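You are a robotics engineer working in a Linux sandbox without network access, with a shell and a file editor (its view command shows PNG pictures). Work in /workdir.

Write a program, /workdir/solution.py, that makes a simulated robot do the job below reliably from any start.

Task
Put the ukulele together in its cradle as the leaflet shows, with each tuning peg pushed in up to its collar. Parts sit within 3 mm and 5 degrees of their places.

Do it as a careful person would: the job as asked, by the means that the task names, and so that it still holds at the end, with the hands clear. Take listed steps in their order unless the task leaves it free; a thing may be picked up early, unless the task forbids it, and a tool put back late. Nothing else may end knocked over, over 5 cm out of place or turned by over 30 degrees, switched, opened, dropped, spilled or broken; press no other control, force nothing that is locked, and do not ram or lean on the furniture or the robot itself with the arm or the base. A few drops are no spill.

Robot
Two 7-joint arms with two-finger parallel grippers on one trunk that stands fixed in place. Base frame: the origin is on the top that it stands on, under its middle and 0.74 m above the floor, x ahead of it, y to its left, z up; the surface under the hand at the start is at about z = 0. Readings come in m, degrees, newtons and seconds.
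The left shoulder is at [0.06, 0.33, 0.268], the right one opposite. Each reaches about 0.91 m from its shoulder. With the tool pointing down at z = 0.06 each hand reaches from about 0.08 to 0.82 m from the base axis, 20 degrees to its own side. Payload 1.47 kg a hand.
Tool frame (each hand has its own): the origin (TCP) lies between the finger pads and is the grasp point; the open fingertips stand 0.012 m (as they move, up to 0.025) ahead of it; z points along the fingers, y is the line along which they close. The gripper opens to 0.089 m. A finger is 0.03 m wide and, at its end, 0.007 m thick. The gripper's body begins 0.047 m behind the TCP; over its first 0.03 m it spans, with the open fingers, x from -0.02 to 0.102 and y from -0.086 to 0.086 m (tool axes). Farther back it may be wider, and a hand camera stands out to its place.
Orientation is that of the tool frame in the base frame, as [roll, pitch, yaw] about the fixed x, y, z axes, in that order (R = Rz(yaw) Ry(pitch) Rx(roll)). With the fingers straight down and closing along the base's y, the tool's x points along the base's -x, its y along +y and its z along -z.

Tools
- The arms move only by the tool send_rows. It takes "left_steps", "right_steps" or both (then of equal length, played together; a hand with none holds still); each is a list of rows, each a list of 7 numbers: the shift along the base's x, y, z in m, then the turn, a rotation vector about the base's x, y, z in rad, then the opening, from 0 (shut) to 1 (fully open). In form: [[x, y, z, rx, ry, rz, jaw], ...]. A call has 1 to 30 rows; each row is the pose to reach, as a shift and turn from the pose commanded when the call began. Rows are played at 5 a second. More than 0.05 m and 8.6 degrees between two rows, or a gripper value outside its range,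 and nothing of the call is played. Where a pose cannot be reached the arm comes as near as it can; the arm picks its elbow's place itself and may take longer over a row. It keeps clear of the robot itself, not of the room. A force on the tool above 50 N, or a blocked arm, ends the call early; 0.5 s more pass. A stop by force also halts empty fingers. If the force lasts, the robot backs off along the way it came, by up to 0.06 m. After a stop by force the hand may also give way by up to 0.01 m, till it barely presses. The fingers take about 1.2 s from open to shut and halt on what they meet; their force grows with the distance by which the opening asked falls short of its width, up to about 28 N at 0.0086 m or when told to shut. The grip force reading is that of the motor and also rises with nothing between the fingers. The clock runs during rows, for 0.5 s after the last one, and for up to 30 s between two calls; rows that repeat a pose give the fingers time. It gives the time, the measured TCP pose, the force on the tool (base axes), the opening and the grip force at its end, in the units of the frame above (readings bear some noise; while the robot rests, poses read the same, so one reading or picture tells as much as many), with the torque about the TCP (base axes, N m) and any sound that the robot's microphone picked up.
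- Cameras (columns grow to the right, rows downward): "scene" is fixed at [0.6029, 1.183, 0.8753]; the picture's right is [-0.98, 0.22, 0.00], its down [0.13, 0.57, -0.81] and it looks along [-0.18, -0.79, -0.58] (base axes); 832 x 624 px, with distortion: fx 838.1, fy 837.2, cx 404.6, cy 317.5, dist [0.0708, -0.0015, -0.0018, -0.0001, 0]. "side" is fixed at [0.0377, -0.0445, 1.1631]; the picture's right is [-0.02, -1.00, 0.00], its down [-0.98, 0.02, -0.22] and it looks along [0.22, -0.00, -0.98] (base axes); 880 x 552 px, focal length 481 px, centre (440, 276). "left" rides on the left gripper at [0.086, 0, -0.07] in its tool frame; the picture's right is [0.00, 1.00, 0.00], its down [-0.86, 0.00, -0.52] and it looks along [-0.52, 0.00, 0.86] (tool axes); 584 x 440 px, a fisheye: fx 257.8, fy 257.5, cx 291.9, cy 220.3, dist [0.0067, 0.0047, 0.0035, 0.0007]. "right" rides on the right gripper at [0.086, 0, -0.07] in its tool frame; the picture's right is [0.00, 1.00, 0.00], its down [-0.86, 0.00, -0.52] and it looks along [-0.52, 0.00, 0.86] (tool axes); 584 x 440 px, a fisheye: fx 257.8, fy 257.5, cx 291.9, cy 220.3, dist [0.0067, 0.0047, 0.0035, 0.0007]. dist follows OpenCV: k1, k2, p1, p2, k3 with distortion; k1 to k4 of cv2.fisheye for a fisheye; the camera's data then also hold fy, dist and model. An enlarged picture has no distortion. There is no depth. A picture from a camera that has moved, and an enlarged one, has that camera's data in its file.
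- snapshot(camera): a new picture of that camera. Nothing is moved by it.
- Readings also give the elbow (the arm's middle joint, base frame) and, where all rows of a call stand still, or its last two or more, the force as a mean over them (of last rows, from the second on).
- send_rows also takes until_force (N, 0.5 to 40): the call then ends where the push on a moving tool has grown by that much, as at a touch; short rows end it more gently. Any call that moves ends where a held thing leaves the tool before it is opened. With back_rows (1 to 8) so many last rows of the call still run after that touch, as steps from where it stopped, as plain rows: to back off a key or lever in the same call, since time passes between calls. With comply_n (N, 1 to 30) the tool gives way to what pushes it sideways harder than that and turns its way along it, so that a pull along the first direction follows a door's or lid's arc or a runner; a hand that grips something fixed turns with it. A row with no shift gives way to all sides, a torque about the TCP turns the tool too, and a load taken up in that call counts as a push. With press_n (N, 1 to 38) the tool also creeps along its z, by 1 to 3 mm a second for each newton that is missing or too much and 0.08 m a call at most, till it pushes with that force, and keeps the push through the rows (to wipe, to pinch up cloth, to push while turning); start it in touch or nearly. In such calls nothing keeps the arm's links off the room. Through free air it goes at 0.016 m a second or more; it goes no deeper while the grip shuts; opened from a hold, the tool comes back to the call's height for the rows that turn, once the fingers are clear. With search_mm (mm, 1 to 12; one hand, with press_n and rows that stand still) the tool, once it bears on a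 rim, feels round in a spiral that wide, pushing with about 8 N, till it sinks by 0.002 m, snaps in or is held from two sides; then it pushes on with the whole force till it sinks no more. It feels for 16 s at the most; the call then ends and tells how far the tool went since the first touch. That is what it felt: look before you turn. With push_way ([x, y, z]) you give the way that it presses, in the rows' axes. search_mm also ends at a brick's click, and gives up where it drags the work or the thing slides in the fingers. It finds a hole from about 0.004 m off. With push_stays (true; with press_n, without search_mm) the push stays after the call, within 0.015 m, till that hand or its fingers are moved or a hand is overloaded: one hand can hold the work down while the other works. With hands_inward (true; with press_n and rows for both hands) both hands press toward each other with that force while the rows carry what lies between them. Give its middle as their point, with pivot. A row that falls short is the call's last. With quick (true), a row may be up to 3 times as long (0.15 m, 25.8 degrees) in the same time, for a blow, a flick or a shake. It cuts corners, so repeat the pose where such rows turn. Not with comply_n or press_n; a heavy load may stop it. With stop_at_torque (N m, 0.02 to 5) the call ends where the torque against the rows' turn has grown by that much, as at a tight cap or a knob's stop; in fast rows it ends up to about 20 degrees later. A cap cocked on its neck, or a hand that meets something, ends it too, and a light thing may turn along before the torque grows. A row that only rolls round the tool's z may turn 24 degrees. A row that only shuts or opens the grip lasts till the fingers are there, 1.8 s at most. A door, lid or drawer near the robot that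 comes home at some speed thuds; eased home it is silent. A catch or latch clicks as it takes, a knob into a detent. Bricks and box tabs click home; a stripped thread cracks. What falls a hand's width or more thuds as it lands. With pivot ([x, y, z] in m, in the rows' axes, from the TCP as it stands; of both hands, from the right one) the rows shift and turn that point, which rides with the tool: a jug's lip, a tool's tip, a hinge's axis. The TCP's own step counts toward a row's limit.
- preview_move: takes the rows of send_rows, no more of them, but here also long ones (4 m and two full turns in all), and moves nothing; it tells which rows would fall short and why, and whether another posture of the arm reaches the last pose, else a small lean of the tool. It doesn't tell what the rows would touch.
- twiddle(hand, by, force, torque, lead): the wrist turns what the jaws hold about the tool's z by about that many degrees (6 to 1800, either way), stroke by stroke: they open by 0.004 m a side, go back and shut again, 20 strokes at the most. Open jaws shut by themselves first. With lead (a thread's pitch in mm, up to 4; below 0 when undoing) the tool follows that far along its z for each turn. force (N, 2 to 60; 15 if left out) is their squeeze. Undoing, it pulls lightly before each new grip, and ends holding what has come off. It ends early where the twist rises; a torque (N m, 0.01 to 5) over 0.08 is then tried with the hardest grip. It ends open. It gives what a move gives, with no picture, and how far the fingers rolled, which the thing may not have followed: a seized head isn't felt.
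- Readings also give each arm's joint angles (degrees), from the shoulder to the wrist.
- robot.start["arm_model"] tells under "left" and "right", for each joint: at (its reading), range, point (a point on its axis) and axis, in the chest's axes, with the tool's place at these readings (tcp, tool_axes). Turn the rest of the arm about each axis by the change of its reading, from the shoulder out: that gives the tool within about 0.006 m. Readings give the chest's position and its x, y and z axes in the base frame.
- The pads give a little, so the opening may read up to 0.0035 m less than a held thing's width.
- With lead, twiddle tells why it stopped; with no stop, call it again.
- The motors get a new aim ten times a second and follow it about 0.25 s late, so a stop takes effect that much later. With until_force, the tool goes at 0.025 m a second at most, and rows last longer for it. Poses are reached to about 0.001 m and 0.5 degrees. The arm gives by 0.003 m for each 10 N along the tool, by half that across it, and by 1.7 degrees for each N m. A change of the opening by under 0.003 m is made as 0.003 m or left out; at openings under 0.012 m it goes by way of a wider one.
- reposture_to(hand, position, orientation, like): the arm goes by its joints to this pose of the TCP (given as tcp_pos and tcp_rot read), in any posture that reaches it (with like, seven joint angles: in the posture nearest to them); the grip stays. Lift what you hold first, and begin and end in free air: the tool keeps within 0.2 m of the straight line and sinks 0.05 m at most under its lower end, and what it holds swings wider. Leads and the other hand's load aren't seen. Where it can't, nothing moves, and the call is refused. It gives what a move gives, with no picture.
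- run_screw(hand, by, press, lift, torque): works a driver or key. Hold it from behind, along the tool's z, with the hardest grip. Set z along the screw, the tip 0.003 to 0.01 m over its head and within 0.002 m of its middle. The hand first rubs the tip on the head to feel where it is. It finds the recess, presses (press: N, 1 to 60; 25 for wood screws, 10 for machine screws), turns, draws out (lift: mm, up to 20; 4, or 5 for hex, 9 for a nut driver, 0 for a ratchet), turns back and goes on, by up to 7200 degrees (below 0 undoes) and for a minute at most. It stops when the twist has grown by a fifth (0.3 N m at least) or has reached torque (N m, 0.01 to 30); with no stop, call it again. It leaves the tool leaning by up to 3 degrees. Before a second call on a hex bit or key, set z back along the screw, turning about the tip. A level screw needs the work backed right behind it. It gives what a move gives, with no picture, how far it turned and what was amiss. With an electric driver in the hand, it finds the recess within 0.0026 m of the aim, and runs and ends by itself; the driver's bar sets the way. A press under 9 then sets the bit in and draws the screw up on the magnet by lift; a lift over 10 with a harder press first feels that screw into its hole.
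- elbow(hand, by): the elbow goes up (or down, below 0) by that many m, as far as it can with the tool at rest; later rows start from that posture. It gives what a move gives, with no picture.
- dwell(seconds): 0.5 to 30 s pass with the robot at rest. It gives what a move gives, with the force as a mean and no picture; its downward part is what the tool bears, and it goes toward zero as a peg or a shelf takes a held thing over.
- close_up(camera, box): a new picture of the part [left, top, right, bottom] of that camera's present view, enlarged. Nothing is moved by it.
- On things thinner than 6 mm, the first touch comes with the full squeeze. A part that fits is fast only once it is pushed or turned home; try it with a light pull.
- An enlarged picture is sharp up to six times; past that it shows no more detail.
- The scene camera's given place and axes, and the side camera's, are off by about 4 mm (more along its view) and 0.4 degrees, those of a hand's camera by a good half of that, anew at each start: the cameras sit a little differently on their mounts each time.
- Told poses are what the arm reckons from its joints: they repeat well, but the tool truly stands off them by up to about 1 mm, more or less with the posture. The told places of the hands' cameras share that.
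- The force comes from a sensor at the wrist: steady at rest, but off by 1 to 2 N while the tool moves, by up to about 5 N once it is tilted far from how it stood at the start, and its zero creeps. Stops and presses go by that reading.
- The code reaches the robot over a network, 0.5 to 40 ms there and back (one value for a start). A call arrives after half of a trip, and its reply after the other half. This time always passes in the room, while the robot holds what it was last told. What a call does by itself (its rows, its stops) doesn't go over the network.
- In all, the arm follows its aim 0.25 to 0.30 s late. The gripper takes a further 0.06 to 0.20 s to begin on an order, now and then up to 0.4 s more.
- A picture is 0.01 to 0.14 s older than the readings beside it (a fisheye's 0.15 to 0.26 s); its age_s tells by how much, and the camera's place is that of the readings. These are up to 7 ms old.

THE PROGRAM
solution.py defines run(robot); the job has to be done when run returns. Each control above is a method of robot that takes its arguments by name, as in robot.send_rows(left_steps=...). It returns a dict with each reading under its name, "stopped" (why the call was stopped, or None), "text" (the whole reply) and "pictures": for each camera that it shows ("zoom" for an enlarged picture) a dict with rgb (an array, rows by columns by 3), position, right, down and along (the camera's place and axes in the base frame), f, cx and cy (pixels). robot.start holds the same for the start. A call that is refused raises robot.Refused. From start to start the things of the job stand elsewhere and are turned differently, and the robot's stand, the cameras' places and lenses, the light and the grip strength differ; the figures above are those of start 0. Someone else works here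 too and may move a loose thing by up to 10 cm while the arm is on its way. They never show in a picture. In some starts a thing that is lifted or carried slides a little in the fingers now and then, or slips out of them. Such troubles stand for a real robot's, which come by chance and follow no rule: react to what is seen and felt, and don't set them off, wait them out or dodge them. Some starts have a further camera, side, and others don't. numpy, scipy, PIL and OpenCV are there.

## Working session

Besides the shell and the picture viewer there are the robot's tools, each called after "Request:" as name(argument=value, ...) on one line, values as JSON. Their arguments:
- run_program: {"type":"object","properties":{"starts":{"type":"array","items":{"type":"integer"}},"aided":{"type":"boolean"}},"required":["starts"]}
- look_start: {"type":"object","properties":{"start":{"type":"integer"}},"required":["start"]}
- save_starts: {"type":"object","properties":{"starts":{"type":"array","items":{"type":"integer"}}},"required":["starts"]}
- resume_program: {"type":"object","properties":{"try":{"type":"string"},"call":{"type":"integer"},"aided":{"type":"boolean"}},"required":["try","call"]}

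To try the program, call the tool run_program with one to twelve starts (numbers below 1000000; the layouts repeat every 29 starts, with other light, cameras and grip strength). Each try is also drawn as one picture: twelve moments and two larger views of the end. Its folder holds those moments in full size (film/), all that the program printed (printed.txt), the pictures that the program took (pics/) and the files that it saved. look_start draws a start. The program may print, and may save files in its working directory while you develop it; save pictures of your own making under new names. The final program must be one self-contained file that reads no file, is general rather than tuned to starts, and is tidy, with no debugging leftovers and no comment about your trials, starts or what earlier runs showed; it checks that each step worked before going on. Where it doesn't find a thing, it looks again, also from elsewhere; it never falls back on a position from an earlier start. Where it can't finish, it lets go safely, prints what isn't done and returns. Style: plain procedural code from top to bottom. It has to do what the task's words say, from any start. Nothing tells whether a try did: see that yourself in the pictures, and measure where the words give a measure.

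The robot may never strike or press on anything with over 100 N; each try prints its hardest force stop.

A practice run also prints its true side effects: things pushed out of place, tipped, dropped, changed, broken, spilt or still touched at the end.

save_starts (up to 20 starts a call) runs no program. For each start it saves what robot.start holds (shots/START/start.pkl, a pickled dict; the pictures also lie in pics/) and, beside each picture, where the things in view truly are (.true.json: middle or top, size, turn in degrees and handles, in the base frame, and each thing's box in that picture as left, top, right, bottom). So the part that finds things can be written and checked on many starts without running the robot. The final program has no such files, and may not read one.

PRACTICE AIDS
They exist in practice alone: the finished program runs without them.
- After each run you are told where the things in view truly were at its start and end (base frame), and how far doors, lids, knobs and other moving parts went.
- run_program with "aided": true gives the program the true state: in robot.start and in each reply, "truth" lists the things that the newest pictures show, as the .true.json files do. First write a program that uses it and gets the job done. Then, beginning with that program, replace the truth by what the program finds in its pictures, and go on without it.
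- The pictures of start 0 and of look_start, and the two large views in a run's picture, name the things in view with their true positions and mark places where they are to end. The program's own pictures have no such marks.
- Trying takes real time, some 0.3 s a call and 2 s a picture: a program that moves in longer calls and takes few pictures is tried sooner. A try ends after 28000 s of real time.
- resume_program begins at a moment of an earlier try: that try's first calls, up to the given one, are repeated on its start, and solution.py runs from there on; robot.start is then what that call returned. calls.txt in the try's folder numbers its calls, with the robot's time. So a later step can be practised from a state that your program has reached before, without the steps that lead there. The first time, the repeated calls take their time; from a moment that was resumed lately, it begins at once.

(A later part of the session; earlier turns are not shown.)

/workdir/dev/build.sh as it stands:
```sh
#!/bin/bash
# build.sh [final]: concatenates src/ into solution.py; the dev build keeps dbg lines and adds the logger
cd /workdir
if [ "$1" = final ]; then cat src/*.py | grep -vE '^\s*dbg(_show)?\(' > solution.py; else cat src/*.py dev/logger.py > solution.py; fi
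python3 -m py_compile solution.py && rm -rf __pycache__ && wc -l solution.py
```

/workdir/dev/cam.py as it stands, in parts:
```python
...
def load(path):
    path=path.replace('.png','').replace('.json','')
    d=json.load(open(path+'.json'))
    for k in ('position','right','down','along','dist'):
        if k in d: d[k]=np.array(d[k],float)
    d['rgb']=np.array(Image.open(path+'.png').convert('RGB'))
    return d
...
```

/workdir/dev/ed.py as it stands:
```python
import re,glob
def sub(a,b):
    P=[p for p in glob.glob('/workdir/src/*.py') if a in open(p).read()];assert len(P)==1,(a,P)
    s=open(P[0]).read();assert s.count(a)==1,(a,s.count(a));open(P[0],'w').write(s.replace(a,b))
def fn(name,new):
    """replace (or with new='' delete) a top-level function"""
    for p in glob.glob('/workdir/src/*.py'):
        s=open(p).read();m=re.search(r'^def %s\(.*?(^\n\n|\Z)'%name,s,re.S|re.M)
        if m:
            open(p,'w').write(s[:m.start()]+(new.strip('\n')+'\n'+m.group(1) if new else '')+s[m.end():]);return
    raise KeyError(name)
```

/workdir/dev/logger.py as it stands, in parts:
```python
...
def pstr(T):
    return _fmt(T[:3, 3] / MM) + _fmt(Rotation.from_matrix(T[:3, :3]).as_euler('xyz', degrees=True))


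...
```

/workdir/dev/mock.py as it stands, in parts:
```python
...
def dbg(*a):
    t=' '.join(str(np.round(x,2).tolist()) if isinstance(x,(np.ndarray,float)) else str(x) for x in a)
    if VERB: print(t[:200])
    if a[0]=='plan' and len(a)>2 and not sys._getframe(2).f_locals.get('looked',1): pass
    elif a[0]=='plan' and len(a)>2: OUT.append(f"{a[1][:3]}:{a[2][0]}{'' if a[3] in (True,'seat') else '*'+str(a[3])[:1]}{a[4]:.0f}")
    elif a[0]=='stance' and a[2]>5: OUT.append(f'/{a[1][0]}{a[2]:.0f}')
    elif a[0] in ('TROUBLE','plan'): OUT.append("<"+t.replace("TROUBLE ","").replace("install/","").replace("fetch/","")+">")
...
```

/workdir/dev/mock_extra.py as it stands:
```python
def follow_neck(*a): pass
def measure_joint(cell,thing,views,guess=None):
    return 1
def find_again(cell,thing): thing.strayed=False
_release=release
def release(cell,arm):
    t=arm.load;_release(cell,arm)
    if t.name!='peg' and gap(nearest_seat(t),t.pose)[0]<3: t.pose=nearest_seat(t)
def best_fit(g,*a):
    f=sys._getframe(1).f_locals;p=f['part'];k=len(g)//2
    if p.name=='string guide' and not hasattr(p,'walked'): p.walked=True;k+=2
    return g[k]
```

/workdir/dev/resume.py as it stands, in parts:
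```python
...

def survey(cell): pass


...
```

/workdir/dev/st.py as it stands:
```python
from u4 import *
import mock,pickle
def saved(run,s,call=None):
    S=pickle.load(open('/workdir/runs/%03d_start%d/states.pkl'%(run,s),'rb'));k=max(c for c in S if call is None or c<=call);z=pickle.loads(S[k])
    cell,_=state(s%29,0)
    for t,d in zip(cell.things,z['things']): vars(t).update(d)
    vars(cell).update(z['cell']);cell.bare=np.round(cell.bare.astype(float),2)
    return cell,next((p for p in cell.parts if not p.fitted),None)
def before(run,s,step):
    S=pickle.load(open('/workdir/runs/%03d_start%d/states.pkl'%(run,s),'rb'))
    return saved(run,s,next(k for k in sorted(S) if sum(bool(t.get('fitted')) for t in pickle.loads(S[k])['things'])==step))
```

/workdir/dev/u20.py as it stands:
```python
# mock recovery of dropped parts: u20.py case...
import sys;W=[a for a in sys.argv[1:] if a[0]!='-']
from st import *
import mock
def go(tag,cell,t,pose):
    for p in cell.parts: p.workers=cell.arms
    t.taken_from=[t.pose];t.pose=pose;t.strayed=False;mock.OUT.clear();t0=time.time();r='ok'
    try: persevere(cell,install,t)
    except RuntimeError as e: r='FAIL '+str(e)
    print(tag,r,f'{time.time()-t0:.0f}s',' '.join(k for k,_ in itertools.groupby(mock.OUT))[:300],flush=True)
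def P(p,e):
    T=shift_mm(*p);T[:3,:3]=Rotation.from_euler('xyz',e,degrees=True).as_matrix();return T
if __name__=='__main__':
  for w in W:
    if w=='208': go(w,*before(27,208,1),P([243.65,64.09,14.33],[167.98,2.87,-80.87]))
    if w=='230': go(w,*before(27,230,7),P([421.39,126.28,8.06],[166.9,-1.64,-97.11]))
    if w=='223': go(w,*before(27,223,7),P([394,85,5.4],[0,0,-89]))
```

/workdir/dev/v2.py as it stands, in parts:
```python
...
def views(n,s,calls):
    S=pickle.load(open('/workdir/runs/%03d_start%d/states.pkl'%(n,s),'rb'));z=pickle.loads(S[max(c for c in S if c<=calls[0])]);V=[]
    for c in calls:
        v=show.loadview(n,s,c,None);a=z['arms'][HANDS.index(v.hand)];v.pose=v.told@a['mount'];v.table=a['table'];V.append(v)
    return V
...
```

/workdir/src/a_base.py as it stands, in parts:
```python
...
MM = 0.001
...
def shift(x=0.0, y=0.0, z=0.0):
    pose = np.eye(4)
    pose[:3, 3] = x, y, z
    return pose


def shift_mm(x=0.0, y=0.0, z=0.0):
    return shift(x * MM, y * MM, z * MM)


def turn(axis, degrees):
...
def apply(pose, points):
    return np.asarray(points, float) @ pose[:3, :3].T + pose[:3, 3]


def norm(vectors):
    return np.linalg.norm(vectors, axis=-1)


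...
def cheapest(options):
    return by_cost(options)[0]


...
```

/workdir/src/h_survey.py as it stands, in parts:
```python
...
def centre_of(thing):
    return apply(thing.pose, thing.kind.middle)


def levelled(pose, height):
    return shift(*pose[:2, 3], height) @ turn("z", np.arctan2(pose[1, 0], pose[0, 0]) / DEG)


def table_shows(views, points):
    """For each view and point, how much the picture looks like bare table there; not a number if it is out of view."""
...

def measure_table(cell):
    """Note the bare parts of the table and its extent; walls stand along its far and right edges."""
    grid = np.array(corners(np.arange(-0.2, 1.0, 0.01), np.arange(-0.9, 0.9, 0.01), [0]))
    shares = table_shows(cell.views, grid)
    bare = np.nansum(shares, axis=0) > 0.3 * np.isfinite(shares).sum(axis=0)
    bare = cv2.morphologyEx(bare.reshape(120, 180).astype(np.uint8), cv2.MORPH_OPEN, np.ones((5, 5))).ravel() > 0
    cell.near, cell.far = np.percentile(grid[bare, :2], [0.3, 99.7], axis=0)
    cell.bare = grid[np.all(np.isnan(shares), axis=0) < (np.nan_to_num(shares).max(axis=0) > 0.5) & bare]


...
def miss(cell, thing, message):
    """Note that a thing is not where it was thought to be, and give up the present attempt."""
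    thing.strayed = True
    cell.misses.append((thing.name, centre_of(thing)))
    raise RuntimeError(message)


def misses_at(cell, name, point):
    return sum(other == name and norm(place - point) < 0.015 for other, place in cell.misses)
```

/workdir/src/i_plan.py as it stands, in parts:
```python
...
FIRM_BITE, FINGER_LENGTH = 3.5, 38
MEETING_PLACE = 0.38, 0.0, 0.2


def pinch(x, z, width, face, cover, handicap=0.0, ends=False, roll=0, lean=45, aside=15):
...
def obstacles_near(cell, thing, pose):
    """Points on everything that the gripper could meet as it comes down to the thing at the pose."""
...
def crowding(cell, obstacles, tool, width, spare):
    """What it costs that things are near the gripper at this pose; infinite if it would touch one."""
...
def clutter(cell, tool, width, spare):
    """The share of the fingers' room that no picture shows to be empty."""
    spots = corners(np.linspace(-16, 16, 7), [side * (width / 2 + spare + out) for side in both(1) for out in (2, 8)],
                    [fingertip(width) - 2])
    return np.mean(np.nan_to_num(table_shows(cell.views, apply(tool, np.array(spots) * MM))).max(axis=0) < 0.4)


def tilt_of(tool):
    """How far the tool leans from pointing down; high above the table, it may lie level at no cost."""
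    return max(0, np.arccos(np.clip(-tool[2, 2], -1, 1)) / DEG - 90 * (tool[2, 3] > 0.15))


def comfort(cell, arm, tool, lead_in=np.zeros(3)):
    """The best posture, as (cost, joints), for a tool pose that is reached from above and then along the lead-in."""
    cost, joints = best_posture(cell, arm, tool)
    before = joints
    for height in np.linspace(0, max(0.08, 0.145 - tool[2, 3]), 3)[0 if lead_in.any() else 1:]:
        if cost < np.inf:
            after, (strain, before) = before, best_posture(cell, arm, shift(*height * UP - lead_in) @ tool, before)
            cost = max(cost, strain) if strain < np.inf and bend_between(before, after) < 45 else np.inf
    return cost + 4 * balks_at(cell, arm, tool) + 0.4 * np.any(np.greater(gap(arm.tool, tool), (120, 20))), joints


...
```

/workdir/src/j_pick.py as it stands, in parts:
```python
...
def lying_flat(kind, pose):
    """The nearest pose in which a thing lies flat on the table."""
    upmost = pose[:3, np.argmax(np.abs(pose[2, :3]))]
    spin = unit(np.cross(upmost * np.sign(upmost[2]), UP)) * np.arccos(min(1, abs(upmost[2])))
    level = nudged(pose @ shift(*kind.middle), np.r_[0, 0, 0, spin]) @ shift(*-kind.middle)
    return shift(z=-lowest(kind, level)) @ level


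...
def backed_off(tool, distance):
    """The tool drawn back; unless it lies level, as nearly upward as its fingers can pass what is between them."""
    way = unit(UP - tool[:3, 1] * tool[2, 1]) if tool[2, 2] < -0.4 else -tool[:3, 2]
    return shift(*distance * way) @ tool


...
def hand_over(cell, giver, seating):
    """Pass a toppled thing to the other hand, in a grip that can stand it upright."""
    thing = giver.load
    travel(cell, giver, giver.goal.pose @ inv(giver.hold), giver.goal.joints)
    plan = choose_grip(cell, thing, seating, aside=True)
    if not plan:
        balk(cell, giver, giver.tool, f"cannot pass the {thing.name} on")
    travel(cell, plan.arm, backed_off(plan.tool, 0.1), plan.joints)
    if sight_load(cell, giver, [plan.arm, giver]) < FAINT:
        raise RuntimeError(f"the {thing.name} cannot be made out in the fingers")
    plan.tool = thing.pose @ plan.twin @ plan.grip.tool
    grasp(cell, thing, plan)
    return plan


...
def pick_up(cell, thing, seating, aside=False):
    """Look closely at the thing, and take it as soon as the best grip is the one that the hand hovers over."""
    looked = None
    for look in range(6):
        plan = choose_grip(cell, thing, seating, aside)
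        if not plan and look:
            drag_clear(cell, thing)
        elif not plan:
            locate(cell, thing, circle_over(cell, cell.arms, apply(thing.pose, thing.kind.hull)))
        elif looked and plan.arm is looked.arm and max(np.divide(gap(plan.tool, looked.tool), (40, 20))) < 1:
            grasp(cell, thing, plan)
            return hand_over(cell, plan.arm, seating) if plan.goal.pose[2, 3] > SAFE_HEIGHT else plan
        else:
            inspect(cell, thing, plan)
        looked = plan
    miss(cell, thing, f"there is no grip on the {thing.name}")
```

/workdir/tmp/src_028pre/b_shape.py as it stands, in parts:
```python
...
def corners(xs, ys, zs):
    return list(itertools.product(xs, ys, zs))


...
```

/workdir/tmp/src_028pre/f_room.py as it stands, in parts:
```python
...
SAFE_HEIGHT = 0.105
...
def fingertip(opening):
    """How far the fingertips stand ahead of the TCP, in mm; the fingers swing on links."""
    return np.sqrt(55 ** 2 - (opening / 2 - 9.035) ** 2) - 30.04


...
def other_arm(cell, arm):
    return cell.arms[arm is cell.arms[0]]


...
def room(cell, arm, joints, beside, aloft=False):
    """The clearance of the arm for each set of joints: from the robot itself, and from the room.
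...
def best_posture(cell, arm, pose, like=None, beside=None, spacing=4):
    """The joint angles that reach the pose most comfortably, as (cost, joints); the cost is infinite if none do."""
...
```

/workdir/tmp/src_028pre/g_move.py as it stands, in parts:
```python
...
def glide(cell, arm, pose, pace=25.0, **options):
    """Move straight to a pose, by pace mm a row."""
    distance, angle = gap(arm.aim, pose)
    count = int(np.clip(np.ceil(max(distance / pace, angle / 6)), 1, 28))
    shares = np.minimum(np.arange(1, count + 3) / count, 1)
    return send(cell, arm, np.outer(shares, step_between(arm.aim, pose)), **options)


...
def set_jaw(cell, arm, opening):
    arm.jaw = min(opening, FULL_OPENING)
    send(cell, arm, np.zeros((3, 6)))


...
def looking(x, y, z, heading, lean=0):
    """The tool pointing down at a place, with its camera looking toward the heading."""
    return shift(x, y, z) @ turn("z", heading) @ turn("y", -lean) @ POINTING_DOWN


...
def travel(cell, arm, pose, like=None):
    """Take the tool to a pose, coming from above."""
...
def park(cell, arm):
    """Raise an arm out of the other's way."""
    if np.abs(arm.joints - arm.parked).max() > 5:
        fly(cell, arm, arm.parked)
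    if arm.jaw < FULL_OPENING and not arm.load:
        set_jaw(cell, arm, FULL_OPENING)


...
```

```bash
cd /workdir/dev; cut -c1-210 ../runs/028_start223/dbg.txt | head -40; cat ../tmp/drop1.txt | cut -c1-220
```

```text
[15] still there? 0.14 [0.34 0.84]
[15] found fretboard [(0.73, [394.0, 87.0, 4.0]), (0.42, [394.0, 66.0, 2.0]), (0.32, [395.0, 112.0, 9.0])]
[15] plan fretboard
[27] resting [0.75 0.75]
[27] locate fretboard 0.75 [393.76 86.54 6.18][0.0 0.02 -91.24] moved [0.57 0.16]
[27] plan fretboard
[27] drag fretboard right 0.7 [28.98 -7.76 0.0] [393.76 86.64 31.0][-180.0 0.0 -91.24]
[34] SAYS stopped in row 25 (right hand): touch
[35] dragged [-29.4 1.3 4.3] [401.7 84.5 30.7][178.0 0.0 -89.9]
[36] TROUBLE the right arm did not arrive: None @ install/install/fetch/pick_up/drag_clear/move/balk
[40] plan fretboard
[52] resting [0.72 0.72]
[52] locate fretboard 0.72 [395.05 86.42 6.44][-0.01 0.04 -91.15] moved [1.32 0.09]
[52] plan fretboard
[52] drag fretboard right 0.7 [28.98 -7.76 0.0] [395.05 86.52 31.27][180.0 0.0 88.85]
[59] SAYS stopped in row 24 (right hand): touch
[60] dragged [-30.3 2.3 4.7] [401.7 85.4 30.6][-178.1 0.2 90.2]
[61] TROUBLE the right arm did not arrive: None @ install/install/fetch/pick_up/drag_clear/move/balk
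[65] plan fretboard
[77] resting [0.78 0.78]
[77] locate fretboard 0.78 [394.8 86.45 6.21][0.01 0.04 -91.23] moved [0.34 0.08]
[77] plan fretboard
[77] drag fretboard right 1.22 [28.98 -7.76 0.0] [394.8 86.55 31.03][180.0 0.0 178.77]
[84] SAYS stopped in row 23 (right hand): touch
[85] dragged [-31.9 2.2 3.2] [399.7 86.1 30.9][-179.6 -2.1 -179.9]
[86] TROUBLE the right arm did not arrive: None @ install/install/fetch/pick_up/drag_clear/move/balk
[90] plan fretboard
[102] resting [0.78 0.78]
[102] locate fretboard 0.78 [394.71 86.6 5.83][0.01 0.01 -91.27] moved [0.41 0.05]
[102] plan fretboard
[102] drag fretboard right 1.24 [28.98 -7.76 0.0] [394.72 86.7 30.65][180.0 0.0 -1.27]
[109] SAYS stopped in row 25 (right hand): touch
[110] dragged [-32.5 2.5 3.6] [399.7 86.4 30.8][179.8 2.2 0.2]
[111] TROUBLE the right arm did not arrive: None @ install/install/fetch/pick_up/drag_clear/move/balk
[115] plan fretboard
[127] resting [0.72 0.72]
[127] locate fretboard 0.72 [395.03 86.8 5.67][0.01 0.01 -91.28] moved [0.41 0.01]
[127] plan fretboard
[127] drag fretboard right 1.25 [28.98 -7.76 0.0] [395.03 86.9 30.48][180.0 0.0 43.72]
[134] SAYS stopped in row 23 (right hand): touch
1.0 211 bridge [467.0, 344.0, 12.0] yaw 298 roll 270 ok 21s bri:l*t3 bri:r*d11 bri:r3
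1.1 209 rosette [338.0, -44.0, 6.0] yaw 353 roll 0 ok 12s ros:r3
1.2 225 string guide [146.0, -247.0, 3.0] yaw 186 roll 90 ok 24s str:l*d12 str:l*t3 str:r*d11 str:l4
1.3 209 peg [236.0, -214.0, 6.0] yaw 14 roll 0 ok 16s peg:r*d6 peg:l9 /r9
1.4 211 string guide [422.0, 396.0, 8.0] yaw 69 roll 180 ok 25s str:l*t8 str:r*d12 str:r5
1.5 211 fretboard [365.0, -117.0, 3.0] yaw 261 roll 180 ok 18s fre:l*t7 fre:r*d10 fre:r4
1.6 211 rosette [119.0, -134.0, 6.0] yaw 26 roll 0 ok 42s ros:l5
1.8 204 fretboard [348.0, 7.0, 10.0] yaw 260 roll 180 ok 20s fre:r*t9 fre:l*d7 fre:l3
1.9 211 rosette [74.0, -114.0, 6.0] yaw 141 roll 180 ok 49s ros:l*t6 ros:r*d7 ros:r1
1.10 225 saddle [466.0, 291.0, 8.0] yaw 212 roll 180 ok 17s sad:r*t7 sad:l*d11 sad:l5
1.11 209 soundboard [474.0, 427.0, 9.0] yaw 98 roll 0 ok 3s sou:l3
1.12 209 rosette [500.0, -256.0, 6.0] yaw 292 roll 0 ok 8s ros:r1
1.13 211 brace [120.0, -120.0, 8.0] yaw 95 roll 0 ok 47s bra:l7
1.14 204 rosette [536.0, 416.0, 6.0] yaw 211 roll 180 ok 45s ros:l*t4 ros:r*d8 ros:r2
1.15 217 rosette [287.0, -152.0, 6.0] yaw 134 roll 0 FAIL there is no grip on the rosette 207s <plan rosette> DRAG <there is no grip on the rosette @ pick_up/drag_clear/drag_clear/miss> <plan rosette> DRAG <there is no g
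1.16 209 string guide [224.0, -209.0, 8.0] yaw 54 roll 0 ok 4s str:l6
1.17 225 fretboard [352.0, 29.0, 10.0] yaw 257 roll 0 ok 17s <plan fretboard> DRAG fre:l5
1.18 209 fretboard [346.0, 16.0, 10.0] yaw 71 roll 0 ok 17s <plan fretboard> DRAG fre:l4
1.20 217 neck [352.0, -137.0, 28.0] yaw 52 roll 90 ok 13s nec:l*t3 nec:r*d5 nec:r3
1.21 209 peg [270.0, -225.0, 6.0] yaw 18 roll 0 ok 17s peg:l*d9 peg:l4 /r6
1.22 225 rosette [379.0, -493.0, 6.0] yaw 251 roll 180 ok 45s ros:r*t5 ros:l*d8 ros:l3
1.23 217 brace [151.0, -56.0, 8.0] yaw 199 roll 0 ok 3s bra:r4
1.24 225 neck [354.0, -193.0, 24.0] yaw 90 roll 0 ok 5s nec:l2
1.25 211 peg [310.0, -306.0, 6.0] yaw 291 roll 0 ok 44s peg:l*d4 <the left arm has no clear way @ set_down/travel/fly/route/balk> peg:l*d4 peg:l9 /r8
1.27 204 string guide [207.0, -189.0, 3.0] yaw 48 roll 90 ok 18s str:l*t5 str:r*d13 str:r5
1.28 225 rosette [246.0, -300.0, 6.0] yaw 81 roll 0 ok 6s ros:l3
1.29 217 fretboard [528.0, 147.0, 3.0] yaw 91 roll 0 ok 3s fre:r3
1.30 204 rosette [406.0, 333.0, 6.0] yaw 168 roll 0 ok 11s ros:l3
1.31 211 neck [340.0, -165.0, 24.0] yaw 251 roll 180 ok 21s nec:l*t5 nec:r*d7 nec:l2
1.32 217 rosette [220.0, -396.0, 6.0] yaw 137 roll 180 ok 43s ros:l*t4 ros:r*d8 ros:r1
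1.33 225 bridge [326.0, 381.0, 12.0] yaw 186 roll 270 ok 12s bri:l*t4 bri:r*d8 bri:r3
1.34 209 brace [346.0, -226.0, 8.0] yaw 132 roll 0 ok 5s bra:r4
1.35 211 bridge [358.0, 318.0, 12.0] yaw 250 roll 270 ok 63s bri:r*t3 bri:l*d14 bri:l4
1.36 211 neck [337.0, -174.0, 28.0] yaw 89 roll 90 ok 13s nec:l*t3 nec:r*d5 nec:r4
1.37 209 fretboard [340.0, 9.0, 10.0] yaw 70 roll 0 ok 19s <plan fretboard> DRAG fre:l6
1.38 211 rosette [136.0, -174.0, 6.0] yaw 56 roll 0 ok 7s ros:l2
```

```bash
cd /workdir/dev; python - <<'E'
import pickle,numpy as np
L=pickle.load(open('/workdir/runs/028_start223/log.pkl','rb'))
for i in (33,34,35,36):
    n,k,r=L[i];print(i,n,{a:(b if 'steps' not in a else (len(b),np.round(b[-1],4).tolist())) for a,b in k.items()},r['right_tcp_pos'],r['right_wrist_force'],r['right_moment'],r['stopped'],r['clock'])
print(L[35][2]['text'][:400])
E
python show.py 28 223:27
```

```text
33 send_rows {'right_steps': (6, [0.0001, 0.0, -0.0761, 0.0015, -0.0, 0.0005, 0.0])} [0.3943, 0.0869, 0.0515] [-0.5, -0.1, 0.2] [-0.02, -0.13, -0.01] None 1177.4
34 send_rows {'until_force': 3, 'right_steps': (28, [-0.0001, -0.0001, -0.0251, -0.0009, -0.0004, 0.0003, 0.0])} [0.3944, 0.0871, 0.0303] [-0.8, -0.6, 2.2] [-0.06, -0.11, -0.01] stopped in row 25 (right hand): the force on the tool changed by as much as was asked; the commanded pose now lies on the row's line, as far along as the tool got 1182.8
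35 send_rows {'press_n': 4, 'push_way': [0, 0, -1], 'right_steps': (27, [0.029, -0.0078, 0.0, 0.0, 0.0, 0.0, 0.0])} [0.4017, 0.0845, 0.0307] [-29.4, 1.3, 4.3] [0.13, 0.31, 0.01] None 1188.8
36 send_rows {'right_steps': (9, [-0.0005, 0.0005, 0.0305, -0.0004, 0.0026, 0.0026, 0.0])} [0.423, 0.08, 0.0658] [-0.5, -0.1, 0.1] [-0.02, -0.12, -0.02] None 1191.1
clock: 1188.8
left_tcp_pos: [0.3093, 0.5048, 0.5127]
left_tcp_rot: [180.0, -0.2, 35.2]
left_wrist_force: [-0.8, 0.7, 0.4]
left_mean force: [-0.75, 0.67, 0.21]
left_moment: [-0.11, -0.11, 0.0]
left_opening: 0.0889
left_grasp_force: 0.1
left_joint angles: [-34.2, -22.0, -0.5, 90.0, -0.2, 111.8, 0.4]
left_elbow: [0.0091, 0.2958, 0.5589]
right_tcp_pos: [0.4017, 0.0845, 0.0307]
right_tcp_rot: [178.0, 0
```

View /workdir/tmp/a.png

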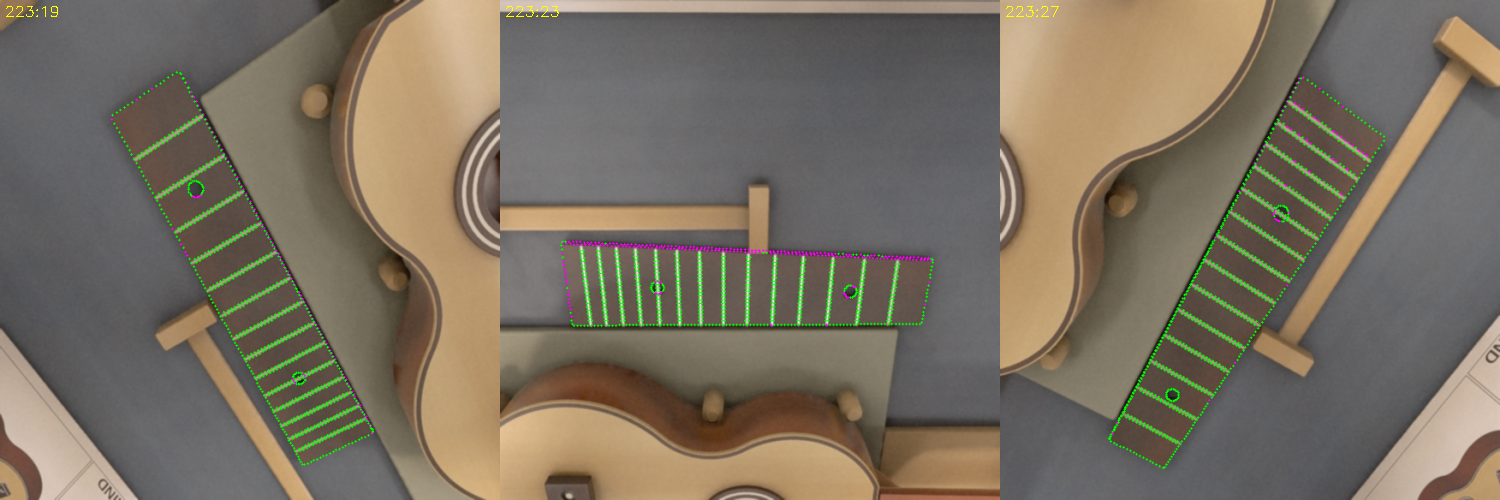

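```bash
cd /workdir/dev; cat > e1.py <<'E'
from ed import *
fn('drag_clear','''
def open_way(cell, thing, obstacles):
    """The level shift that takes a thing over bare table to where it has most room."""
    skin, ways = apply(thing.pose, thing.kind.model.skin), []
    beside = KDTree(obstacles[np.abs(obstacles[:, 2] - skin[:, 2].min() - 0.04) < 0.038] * [1, 1, 0])
    ground = centre_of(thing) * [1, 1, 0] + corners(*[np.arange(-0.24, 0.24, 0.004)] * 2, [0])
    away = KDTree(skin * [1, 1, 0])
    ground = ground[away.query(ground)[0] > 0.003]
    taken = 0.5 * ~shown_bare(cell.views[-3:], ground) + (beside.query(ground)[0] < 0.004)
    for way in [0.04 * levelled(thing.pose, 0)[:3, :3] @ turn("z", heading)[:3, 0] for heading in range(0, 360, 15)]:
        gaps = np.array([away.query(ground - share * way)[0] for share in np.linspace(0.2, 1, 5)])
        cost = 3 * taken[gaps.min(axis=0) < 0.002].mean() + taken[gaps[-1] < 0.018].mean()
        ways.append((cost + misses_at(cell, thing.name, centre_of(thing) + way), way))
    dbg("ways", np.array([cost for cost, _ in ways]))
    return cheapest(ways)[1]


def drag_clear(cell, thing):
    """Slide a thing that is hemmed in toward more room, under the shut fingertips."""
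    skin, obstacles = apply(thing.pose, thing.kind.model.skin), obstacles_near(cell, thing, thing.pose)
    way, presses = open_way(cell, thing, obstacles), []
    for arm, along, heading in itertools.product(cell.arms, (0, -0.2, 0.2), range(0, 360, 45)):
        spot = thing.pose @ shift(*thing.kind.middle) @ shift(along * thing.kind.size)
        top = skin[norm(skin[:, :2] - spot[:2, 3]) < 0.02, 2].max()
        tool = levelled(spot, top + fingertip(0) * MM) @ looking(0, 0, 0, heading)
        strain, joints = comfort(cell, arm, tool)
        near = max(crowding(cell, obstacles, shift(*share * way) @ tool, 0, 0) for share in (0, 0.5, 1))
        presses.append((strain + near + 10 * abs(along) + 0.5 * (heading % 180 > 0), arm, tool, joints))
    cost, arm, tool, joints = cheapest(presses)
    dbg("drag", thing.name, arm.name, cost, way / MM, pstr(tool))
    if cost == np.inf or skin[:, 2].min() > 0.02:
        miss(cell, thing, f"there is no grip on the {thing.name}")
    park(cell, other_arm(cell, arm))
    set_jaw(cell, arm, 0)
    travel(cell, arm, shift(z=0.015) @ tool, joints)
    glide(cell, arm, shift(z=-0.01) @ tool, 1, until_force=3)
    glide(cell, arm, shift_mm(z=-1) @ arm.aim)
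    if glide(cell, arm, shift(*way) @ arm.aim, 1.5, until_force=10):
        cell.misses.append((thing.name, centre_of(thing) + way))
    dbg("dragged", arm.force, pstr(arm.tool))
    thing.pose, thing.strayed = shift(*(arm.tool - tool)[:2, 3]) @ thing.pose, True
    glide(cell, arm, shift(z=0.03) @ arm.tool, 5)
    find_again(cell, thing)
''')
sub('''    return np.mean(np.nan_to_num(table_shows(cell.views, apply(tool, np.array(spots) * MM))).max(axis=0) < 0.4)''','''    return np.mean(~shown_bare(cell.views, apply(tool, np.array(spots) * MM)))''')
sub('''def measure_table(cell):''','''def shown_bare(views, points):
    return np.nan_to_num(table_shows(views, points)).max(axis=0) >= 0.4


def measure_table(cell):''')
E
python e1.py; echo "def shown_bare(v,p): return KDTree(sys._getframe(1).f_locals['cell'].bare).query(p)[0]<.008" >> mock_extra.py; python u20.py 223 -v | tail -8 | cut -c1-200; sed -i 's/^def survey(cell): pass/def survey(cell): pass\n_pers = persevere\n\n\ndef persevere(cell, action, *a):\n    n = [0]\n    def act(*b):\n        n[0] += 1\n        if n[0] > 3: raise KeyError("enough")\n        return action(*b)\n    return _pers(cell, act, *a)/' resume.py; python resume.py 27 223 660
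```

```text
grasped 40.7 40.7 [0.0, 0.0, 0.0]
held 1 [0.0, -0.0, 0.0, -0.0, -0.0, 0.0]
fed 1.3 of 5.8 [0.0, 0.0, 1.3, 0.0, 0.0, -0.0]
seen 1.3 [0.0, 0.0, 1.3, 0.0, 0.0, -0.0]
fed -0.0 of 5.8 [0.0, 0.0, 0.0, 0.0, 0.0, -0.0]
seen -0.0 [0.0, 0.0, 0.0, 0.0, 0.0, -0.0]
RESULT fretboard 0.0 [0.0, 0.0, 0.0, -0.0, 0.0, 0.0]
223 ok 12s <plan fretboard> fre:l4
2449 solution.py
resume call 658 state 649
```

Request:
resume_program(try="027_start223", call=647, aided=true)

```text
start 223: the program ran to its end; ended at 1481 s after 202 calls; force stops 0; side effects: none; picture: runs/029_start223/film.png
truly, at the start (base frame, m): spruce brace middle [0.295, -0.19, 0.008], turned 71.0 degrees; ukulele neck middle [0.245, -0.036, 0.019], turned 175.0 degrees; spruce soundboard middle [0.37, 0.416, 0.022], turned 28.0 degrees; rosette ring middle [0.49, -0.372, 0.006], turned 100.0 degrees; ukulele bridge middle [0.451, -0.042, 0.005], turned -124.0 degrees; fretboard middle [0.43, 0.159, 0.017], turned -90.0 degrees; white saddle middle [0.3, -0.293, 0.008], turned -3.0 degrees; black string guide middle [0.011, -0.088, 0.008], turned 118.0 degrees; tuning peg middle [0.264, -0.382, 0.02], turned -90.0 degrees; tuning peg middle [0.347, -0.402, 0.011], turned -90.0 degrees; tuning peg middle [0.264, -0.438, 0.02], turned -90.0 degrees; tuning peg middle [0.344, -0.438, 0.02], turned -90.0 degrees; leaflet middle [0.613, -0.002, 0.133], turned -90.0 degrees; ukulele body middle [0.27, 0.13, 0.034], turned -90.0 degrees
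truly, at the end (base frame, m): ukulele neck middle [0.27, -0.126, 0.044], turned -90.0 degrees; spruce soundboard middle [0.27, 0.132, 0.062], turned -90.0 degrees; rosette ring middle [0.27, 0.087, 0.061], turned -63.0 degrees; ukulele bridge middle [0.271, 0.184, 0.068], turned 90.0 degrees; fretboard middle [0.27, -0.061, 0.066], turned -90.0 degrees; white saddle middle [0.27, 0.185, 0.074], turned -90.0 degrees; black string guide middle [0.27, -0.166, 0.065], turned -90.0 degrees; tuning peg middle [0.264, -0.382, 0.02], turned -90.0 degrees; tuning peg middle [0.347, -0.402, 0.011], turned -90.0 degrees; tuning peg middle [0.264, -0.438, 0.02], turned -90.0 degrees; tuning peg middle [0.344, -0.438, 0.02], turned -90.0 degrees
The ukulele is assembled.
```

```bash
cd /workdir/dev; grep -vE "sight|resting" ../runs/029_start223/dbg.txt | cut -c1-190 | head -40; tail -n +37 ../tmp/drop1.txt | grep -E "FAIL|<the|Error" | cut -c1-260; wc -l ../tmp/drop1.txt
```

```text
[15] still there? 0.15 [10.54 21.2]
[15] found fretboard [(0.73, [394.0, 87.0, 3.0]), (0.36, [395.0, 109.0, 4.0]), (0.35, [394.0, 68.0, 2.0])]
[15] plan fretboard
[27] locate fretboard 0.77 [393.59 86.58 6.36][0.02 0.05 -91.24] moved [0.47 0.17]
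[27] plan fretboard
[27] ways [0.51 0.52 0.5 0.46 0.42 0.41 0.42 0.44 0.5 0.6 0.7 0.71 0.9 3.38 4.75 5.24 5.4 5.29 5.2 4.85 4.69 4.33 3.84 3.12]
[27] drag fretboard right 0.69 [38.4 -11.19 0.0] [393.59 86.68 31.18][180.0 0.0 -91.24]
[34] SAYS stopped in row 18 (right hand): touch
[36] SAYS stopped in row 10 (right hand): touch
[36] dragged [-1.3 -0.8 1.3] [401.1 84.1 30.4][179.7 -0.1 -90.9]
[53] still there? 0.84 [6.84 0.79]
[53] plan fretboard
[53] ways [0.48 0.5 0.44 0.41 1.38 1.37 1.39 0.41 0.47 0.56 0.68 0.69 0.88 3.33 4.72 5.21 5.4 5.26 5.16 4.81 4.7 4.32 3.83 3.09]
[53] drag fretboard right 0.69 [27.62 -28.94 0.0] [394.77 86.59 31.26][-180.0 0.0 -91.33]
[60] SAYS stopped in row 18 (right hand): touch
[62] SAYS stopped in row 13 (right hand): touch
[62] dragged [-1.5 -0.7 1.4] [401.1 78.3 30.4][179.5 0.2 -90.9]
[79] still there? 0.84 [9.82 0.12]
[79] plan fretboard
[79] ways [0.48 0.49 1.42 1.38 2.36 1.36 1.37 0.4 0.45 0.53 0.66 0.66 0.67 3.23 4.66 5.17 5.36 5.28 5.2 4.86 4.7 4.33 3.83 3.09]
[79] drag fretboard right 0.67 [38.87 9.46 0.0] [395.01 85.99 31.72][-180.0 0.0 -91.32]
[86] SAYS stopped in row 19 (right hand): touch
[88] SAYS stopped in row 6 (right hand): touch
[88] dragged [-0.2 -0.2 0.3] [399.9 87.4 30.5][-180.0 0.1 -91.3]
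[105] still there? 0.86 [5.51 0.19]
[105] plan fretboard
[105] ways [0.48 0.5 1.44 1.41 2.39 1.38 2.39 1.42 1.47 0.56 0.68 0.69 0.87 3.34 4.73 5.21 5.4 5.26 5.16 4.82 4.7 4.33 3.83 3.09]
[105] drag fretboard right 0.7 [-0.92 -39.99 0.0] [394.58 86.2 31.03][180.0 0.0 88.68]
[112] SAYS stopped in row 18 (right hand): touch
[114] dragged [-0.5 0.9 2.6] [393.5 46.9 30.5][179.9 -0.1 88.6]
[131] still there? 0.79 [1.21 0.23]
[131] plan fretboard left True 6.77 3.89 37.82 46.82 [65.0 -0.0 20.01][180.0 0.0 -0.0] [48.0 21.0 -1.0 127.0 -0.0 31.0 -44.0]
[139] locate fretboard 0.82 [392.43 46.75 6.03][0.02 0.01 -91.09] moved [0.66 0.86]
[139] TROUBLE there is no grip on the fretboard @ act/install/install/fetch/pick_up/miss
[156] still there? 0.79 [0.52 0.79]
[156] plan fretboard left True 6.75 3.89 37.82 46.82 [65.0 -0.0 20.01][180.0 0.0 -0.0] [47.0 21.0 -1.0 127.0 -1.0 31.0 -44.0]
[164] locate fretboard 0.87 [392.29 46.8 5.89][0.04 -0.0 -91.27] moved [0.68 0.76]
[164] plan fretboard left True 7.18 3.89 37.82 46.82 [65.0 -0.0 20.01][180.0 0.0 -0.0] [45.0 21.0 1.0 126.0 -1.0 32.0 -44.0]
[169] grasped 38.5 37.82 [-1.1 0.3 1.4]
[171] held 0.87 [0.27 -0.15 -0.19 0.36 0.02 -0.42]
1.40 211 bridge [289.0, 294.0, 12.0] yaw 35 roll 270 FAIL the left arm cannot reach 619s bri:r*t2 bri:l*t11 <the left arm cannot reach @ pick_up/hand_over/travel/balk> bri:r*t2 bri:l*t11 <the left arm cannot reach @ pick_up/hand_over/travel/balk> bri:r*t2 bri:
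39 ../tmp/drop1.txt
```

```bash
cd /workdir/dev; pkill -f u21.py; cat > e1.py <<'E'
from ed import *
fn('open_way','''
def open_way(cell, thing, obstacles):
    """The level shift that takes a thing over free ground to where it has most room."""
    skin, ways = apply(thing.pose, thing.kind.model.skin), []
    away, rise = KDTree(skin * [1, 1, 0]), obstacles[:, 2] - skin[:, 2].min()
    ground = centre_of(thing) * [1, 1, 0] + corners(*[np.arange(-0.24, 0.24, 0.004)] * 2, [0])
    ground = ground[np.abs(away.query(ground)[0] - 0.033) < 0.03]
    level, walled = (KDTree(obstacles[among] * [1, 1, 0]).query(ground)[0] < within
                     for among, within in ((np.abs(rise) < 0.003, 0.008), (np.abs(rise - 0.04) < 0.037, 0.004)))
    taken = walled + 0.5 * ~(level | shown_bare(cell.views[-3:], ground))
    for way in [0.04 * (levelled(thing.pose, 0) @ turn("z", heading))[:3, 0] for heading in range(0, 360, 15)]:
        gaps = np.array([away.query(ground - share * way)[0] for share in np.linspace(0.2, 1, 5)])
        cost = taken[gaps.min(axis=0) < 0.002].sum() / 25 + 2 * taken[gaps[-1] < 0.018].mean()
        ways.append((cost + 2 * misses_at(cell, thing.name, centre_of(thing) + way), way))
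    dbg("ways", np.array([cost for cost, _ in ways]))
    return cheapest(ways)[1]
''')
sub('''    for arm, along, heading in itertools.product(cell.arms, (0, -0.2, 0.2), range(0, 360, 45)):
        spot = thing.pose @ shift(*thing.kind.middle) @ shift(along * thing.kind.size)
        top = skin[norm(skin[:, :2] - spot[:2, 3]) < 0.02, 2].max()
        tool = levelled(spot, top + fingertip(0) * MM) @ looking(0, 0, 0, heading)
        strain, joints = comfort(cell, arm, tool)
        near = max(crowding(cell, obstacles, shift(*share * way) @ tool, 0, 0) for share in (0, 0.5, 1))
        presses.append((strain + near + 10 * abs(along) + 0.5 * (heading % 180 > 0), arm, tool, joints))
''','''    for arm, spot, heading in itertools.product(cell.arms, thing.kind.patch[1::3], range(0, 360, 45)):
        top = skin[norm((skin - apply(thing.pose, spot))[:, :2]) < 0.02, 2].max()
        tool = levelled(thing.pose @ shift(*spot), top + fingertip(0) * MM) @ looking(0, 0, 0, heading)
        cost, joints = comfort(cell, arm, tool)
        cost += max(crowding(cell, obstacles, shift(*share * way) @ tool, 0, 0) for share in (0, 0.5, 1))
        presses.append((cost + 50 * norm(spot - thing.kind.middle) + 0.5 * (heading % 180 > 0), arm, tool, joints))
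''')
sub('for look in range(6):','for look in range(8):')
sub('''    """The best posture, as (cost, joints), for a tool pose that is reached from above and then along the lead-in."""
    cost, joints = best_posture(cell, arm, tool)
    before = joints
''','''    """The best posture, as (cost, joints), for a tool pose that is reached from above and then along the lead-in.

    High above the table, it is reached along the fingers.
    """
    cost, joints = best_posture(cell, arm, tool)
    before, lead_in = joints, 0.09 * tool[:3, 2] if tool[2, 3] > ALOFT else lead_in
''')
sub('90 * (tool[2, 3] > 0.15))','90 * (tool[2, 3] > ALOFT))')
sub('''MEETING_PLACE = 0.38, 0.0, 0.2
''','''MEETING_PLACE = 0.38, 0.0, 0.2
ALOFT = 0.15
''')
sub('backed_off(plan.tool, 0.1), plan.joints','plan.tool @ shift(z=-0.09), plan.joints')
sub('plan.goal.pose[2, 3] > SAFE_HEIGHT','plan.goal.pose[2, 3] > ALOFT')
E
python e1.py; cat >> u20.py <<'E'
    if w=='bri': c,t=before(27,211,4);go(w,c,t,shift(z=.0)@lying_flat(t.kind,shift_mm(289,294)@turn('z',35)@turn('x',270)@shift(*-t.kind.middle)))
    if w=='ros': c,t=before(27,217,3);go(w,c,t,lying_flat(t.kind,shift_mm(287,-152)@turn('z',134)@shift(*-t.kind.middle)))
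E
(timeout 400 python u20.py bri 208 230 & timeout 400 python u20.py 223 ros; wait) 2>&1 | tail -20
```

```text
223 ok 15s <plan fretboard> fre:l6
bri ok 29s bri:r*t3 bri:l*d11 bri:l4
ros ok 27s <plan rosette> ros:l3
208 ok 16s nec:l*t5 nec:r*d7 nec:l2
230 ok 14s fre:r*t6 fre:l*d6 fre:r3
```

```bash
cd /workdir/dev; nohup python u21.py 2 90 > ../tmp/drop2.txt 2>&1 &
cd /workdir/dev; python resume.py 27 208 335; sed -n 322,330p ../runs/027_start208/calls.txt | cut -c1-70
```

```text
2453 solution.py
resume call 335 state 329
322 627.0 s send_rows
323 627.0 s close_up
324 629.2 s send_rows
325 631.7 s reposture_to
326 634.2 s reposture_to
327 636.7 s reposture_to
328 637.7 s dwell
329 640.9 s send_rows
330 643.5 s reposture_to
```

Request:
resume_program(try="027_start208", call=328, aided=true)

```text
start 208: the program ran to its end; ended at 864 s after 126 calls; force stops 0; side effects: none; picture: runs/030_start208/film.png
truly, at the start (base frame, m): spruce brace middle [0.173, -0.293, 0.008], turned -6.0 degrees; ukulele neck middle [0.479, -0.209, 0.025], turned -90.0 degrees; spruce soundboard middle [0.405, 0.465, 0.022], turned 160.0 degrees; rosette ring middle [0.302, -0.219, 0.006], turned 175.0 degrees; ukulele bridge middle [0.464, 0.034, 0.005], turned -69.0 degrees; fretboard middle [0.48, 0.209, 0.017], turned -90.0 degrees; white saddle middle [0.113, 0.107, 0.008], turned -42.0 degrees; black string guide middle [0.143, 0.051, 0.008], turned -64.0 degrees; tuning peg middle [0.314, -0.332, 0.02], turned -90.0 degrees; tuning peg middle [0.394, -0.332, 0.02], turned -90.0 degrees; tuning peg middle [0.322, -0.388, 0.02], turned -94.0 degrees; tuning peg middle [0.394, -0.388, 0.02], turned -90.0 degrees; leaflet middle [0.646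, -0.024, 0.133], turned -88.0 degrees; ukulele body middle [0.32, 0.18, 0.034], turned -90.0 degrees
truly, at the end (base frame, m): spruce brace middle [0.32, 0.201, 0.052], turned -90.0 degrees; ukulele neck middle [0.32, -0.077, 0.044], turned -90.0 degrees; spruce soundboard middle [0.405, 0.465, 0.022], turned 160.0 degrees; rosette ring middle [0.16, -0.121, 0.006], turned -29.0 degrees; ukulele bridge middle [0.464, 0.034, 0.005], turned -69.0 degrees; fretboard middle [0.48, 0.209, 0.017], turned -90.0 degrees; white saddle middle [0.113, 0.107, 0.008], turned -42.0 degrees; black string guide middle [0.143, 0.051, 0.008], turned -64.0 degrees; tuning peg middle [0.314, -0.332, 0.02], turned -90.0 degrees; tuning peg middle [0.394, -0.332, 0.02], turned -90.0 degrees; tuning peg middle [0.322, -0.388, 0.02], turned -94.0 degrees; tuning peg middle [0.394, -0.388, 0.02], turned -90.0 degrees
The ukulele is assembled.
```

```bash
cd /workdir/dev; grep -vE "sight|resting" ../runs/030_start208/dbg.txt | cut -c1-170 | head -24; python resume.py 27 230 866 0; sed -n 856,866p ../runs/027_start230/calls.txt | cut -c1-70 | tr '\n' ';'; grep -E "FAIL|<the|Error" ../tmp/drop2.txt | cut -c1-260; wc -l ../tmp/drop2.txt
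```

```text
[16] still there? 0.13 [30.59 22.1]
[16] found neck [(0.72, [270.0, -71.0, 25.0]), (0.37, [242.0, -76.0, 36.0]), (0.32, [240.0, -53.0, 35.0])]
[16] plan neck left toppled 5.28 0.77 56.1 65.1 [211.92 -0.0 -30.03][-0.0 -15.0 0.0] [57.0 41.0 6.0 90.0 2.0 70.0 -20.0]
[24] locate neck 0.7 [243.52 64.36 14.43][167.91 2.92 -80.81] moved [0.88 0.18]
[24] plan neck left toppled 5.27 0.77 56.1 65.1 [211.92 -0.0 -30.03][-0.0 -15.0 0.0] [58.0 41.0 6.0 90.0 2.0 70.0 -20.0]
[29] grasped 56.0 56.1 [0.1 0.7 0.8]
[31] held 0.81 [-0.22 0.13 1.33 -0.52 0.26 0.02]
[36] plan neck right detour 6.99 0.43 38.32 47.32 [134.47 0.0 11.69][180.0 -15.0 180.0] [-45.0 26.0 56.0 138.0 74.0 75.0 120.0]
[41] held 0.77 [0.57 -0.66 -0.15 0.21 0.24 0.14]
[46] grasped 38.3 38.32 [-0.8 5.7 -2.7]
[54] held 0.84 [-0.43 -1.08 0.51 -0.16 -0.17 -0.18]
[60] SAYS stopped in row 25 (right hand): touch
[62] plan neck left True 4.61 1.36 38.32 47.32 [130.0 0.0 17.76][180.0 0.0 -0.0] [51.0 54.0 3.0 64.0 -3.0 63.0 -36.0]
[75] locate neck 0.75 [480.05 -73.36 46.8][-0.17 1.38 -89.79] moved [1.53 0.35]
[75] plan neck left True 4.22 1.36 38.32 47.32 [130.0 0.0 17.76][180.0 0.0 -0.0] [50.0 54.0 3.0 63.0 -4.0 64.0 -36.0]
[80] grasped 38.3 38.32 [0.6 -0.3 0.6]
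[82] held 0.88 [0.07 0.27 0.15 -0.22 0.09 -0.21]
[104] fed 31.78 of 36 [0.1 -0.06 31.79 -0.09 -0.26 0.04]
[108] seen 31.72 [0.14 -0.26 31.73 -0.07 -0.23 0.0]
[109] SAYS stopped in row 29 (left hand): touch
[109] fed -0.59 of 36 [-0.21 -0.46 -0.58 -0.07 0.27 0.0]
[113] seen -0.54 [-0.4 -0.75 -0.56 0.08 0.23 0.06]
[119] RESULT neck -0.36 [0.73 0.14 -0.37 -0.0 0.06 0.04]
[126] real 313.29 cpu 55.99 MB 555
2453 solution.py
resume call 865 state 863
856 1504.3 s send_rows;857 1504.3 s close_up;858 1506.2 s send_rows;859 1507.9 s reposture_to;860 1509.7 s reposture_to;861 1510.7 s dwell;862 1513.1 s send_rows;863 1517.2 s reposture_to;864 1518.2 s dwell;865 1519.4 s send_rows;866 1519.4 s close_up;2.7 204 string guide [241.0, -221.0, 8.0] yaw 67 roll 0 FAIL there is no grip on the string guide 187s <plan string guide> DRAG <there is no grip on the string guide @ pick_up/drag_clear/drag_clear/miss> <plan string guide> DRAG <there is no grip on the string
17 ../tmp/drop2.txt
```

Request:
resume_program(try="027_start230", call=861, aided=true)

```text
start 230: the program crashed; ended at 2318 s after 463 calls; force stops 0; side effects: none; picture: runs/031_start230/film.png
truly, at the start (base frame, m): spruce brace middle [0.024, -0.16, 0.008], turned -173.0 degrees; ukulele neck middle [0.475, -0.097, 0.03], turned -90.0 degrees; spruce soundboard middle [0.375, 0.475, 0.022], turned 73.0 degrees; rosette ring middle [0.353, -0.23, 0.006], turned -1.0 degrees; ukulele bridge middle [0.406, -0.037, 0.005], turned 12.0 degrees; fretboard middle [0.48, 0.209, 0.017], turned -90.0 degrees; white saddle middle [0.367, 0.012, 0.002], turned 166.0 degrees; black string guide middle [0.153, 0.019, 0.008], turned -23.0 degrees; tuning peg middle [0.321, -0.346, 0.012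], turned -92.0 degrees; tuning peg middle [0.394, -0.332, 0.02], turned -90.0 degrees; tuning peg middle [0.314, -0.388, 0.02], turned -90.0 degrees; tuning peg middle [0.394, -0.388, 0.02], turned -90.0 degrees; leaflet middle [0.62, 0.049, 0.133], turned -90.0 degrees; ukulele body middle [0.32, 0.18, 0.034], turned -90.0 degrees
truly, at the end (base frame, m): spruce brace middle [0.32, 0.2, 0.052], turned 90.0 degrees; ukulele neck middle [0.319, -0.077, 0.044], turned -90.0 degrees; spruce soundboard middle [0.32, 0.181, 0.062], turned -90.0 degrees; rosette ring middle [0.526, -0.004, 0.023], turned 36.0 degrees; ukulele bridge middle [0.32, 0.233, 0.068], turned 90.0 degrees; fretboard middle [0.424, 0.095, 0.01], turned -87.0 degrees; white saddle middle [0.32, 0.233, 0.074], turned 91.0 degrees; black string guide middle [0.32, -0.116, 0.065], turned -90.0 degrees; tuning peg middle [0.652, -0.526, 0.006], turned -29.0 degrees; tuning peg middle [0.398, -0.358, 0.011], turned -77.0 degrees; tuning peg middle [0.314, -0.388, 0.02], turned -90.0 degrees; tuning peg middle [0.394, -0.388, 0.02], turned -90.0 degrees
Traceback (most recent call last):
  File "solution.py", line 2448, in run
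    _run(_Proxy(robot))
    ~~~~^^^^^^^^^^^^^^^
  File "solution.py", line 2365, in run
    assemble(cell)
    ~~~~~~~~^^^^^^
  File "solution.py", line 2486, in assemble
    else: _assemble(cell)
          ~~~~~~~~~^^^^^^
  File "solution.py", line 2356, in assemble
    complete(cell, cell.parts[:6], [on_body])
    ~~~~~~~~^^^^^^^^^^^^^^^^^^^^^^^^^^^^^^^^^
  File "solution.py", line 2345, in complete
    install_missing(cell, parts)
    ~~~~~~~~~~~~~~~^^^^^^^^^^^^^
  File "solution.py", line 2339, in install_missing
    persevere(cell, install, part)
    ~~~~~~~~~^^^^^^^^^^^^^^^^^^^^^
  File "solution.py", line 2480, in persevere
    return _pers(cell, act, *a)
  File "solution.py", line 2327, in persevere
    return action(cell, *arguments)
  File "solution.py", line 2478, in act
    if n[0] > 3: raise KeyError("enough")
                 ^^^^^^^^^^^^^^^^^^^^^^^^
KeyError: 'enough'
```

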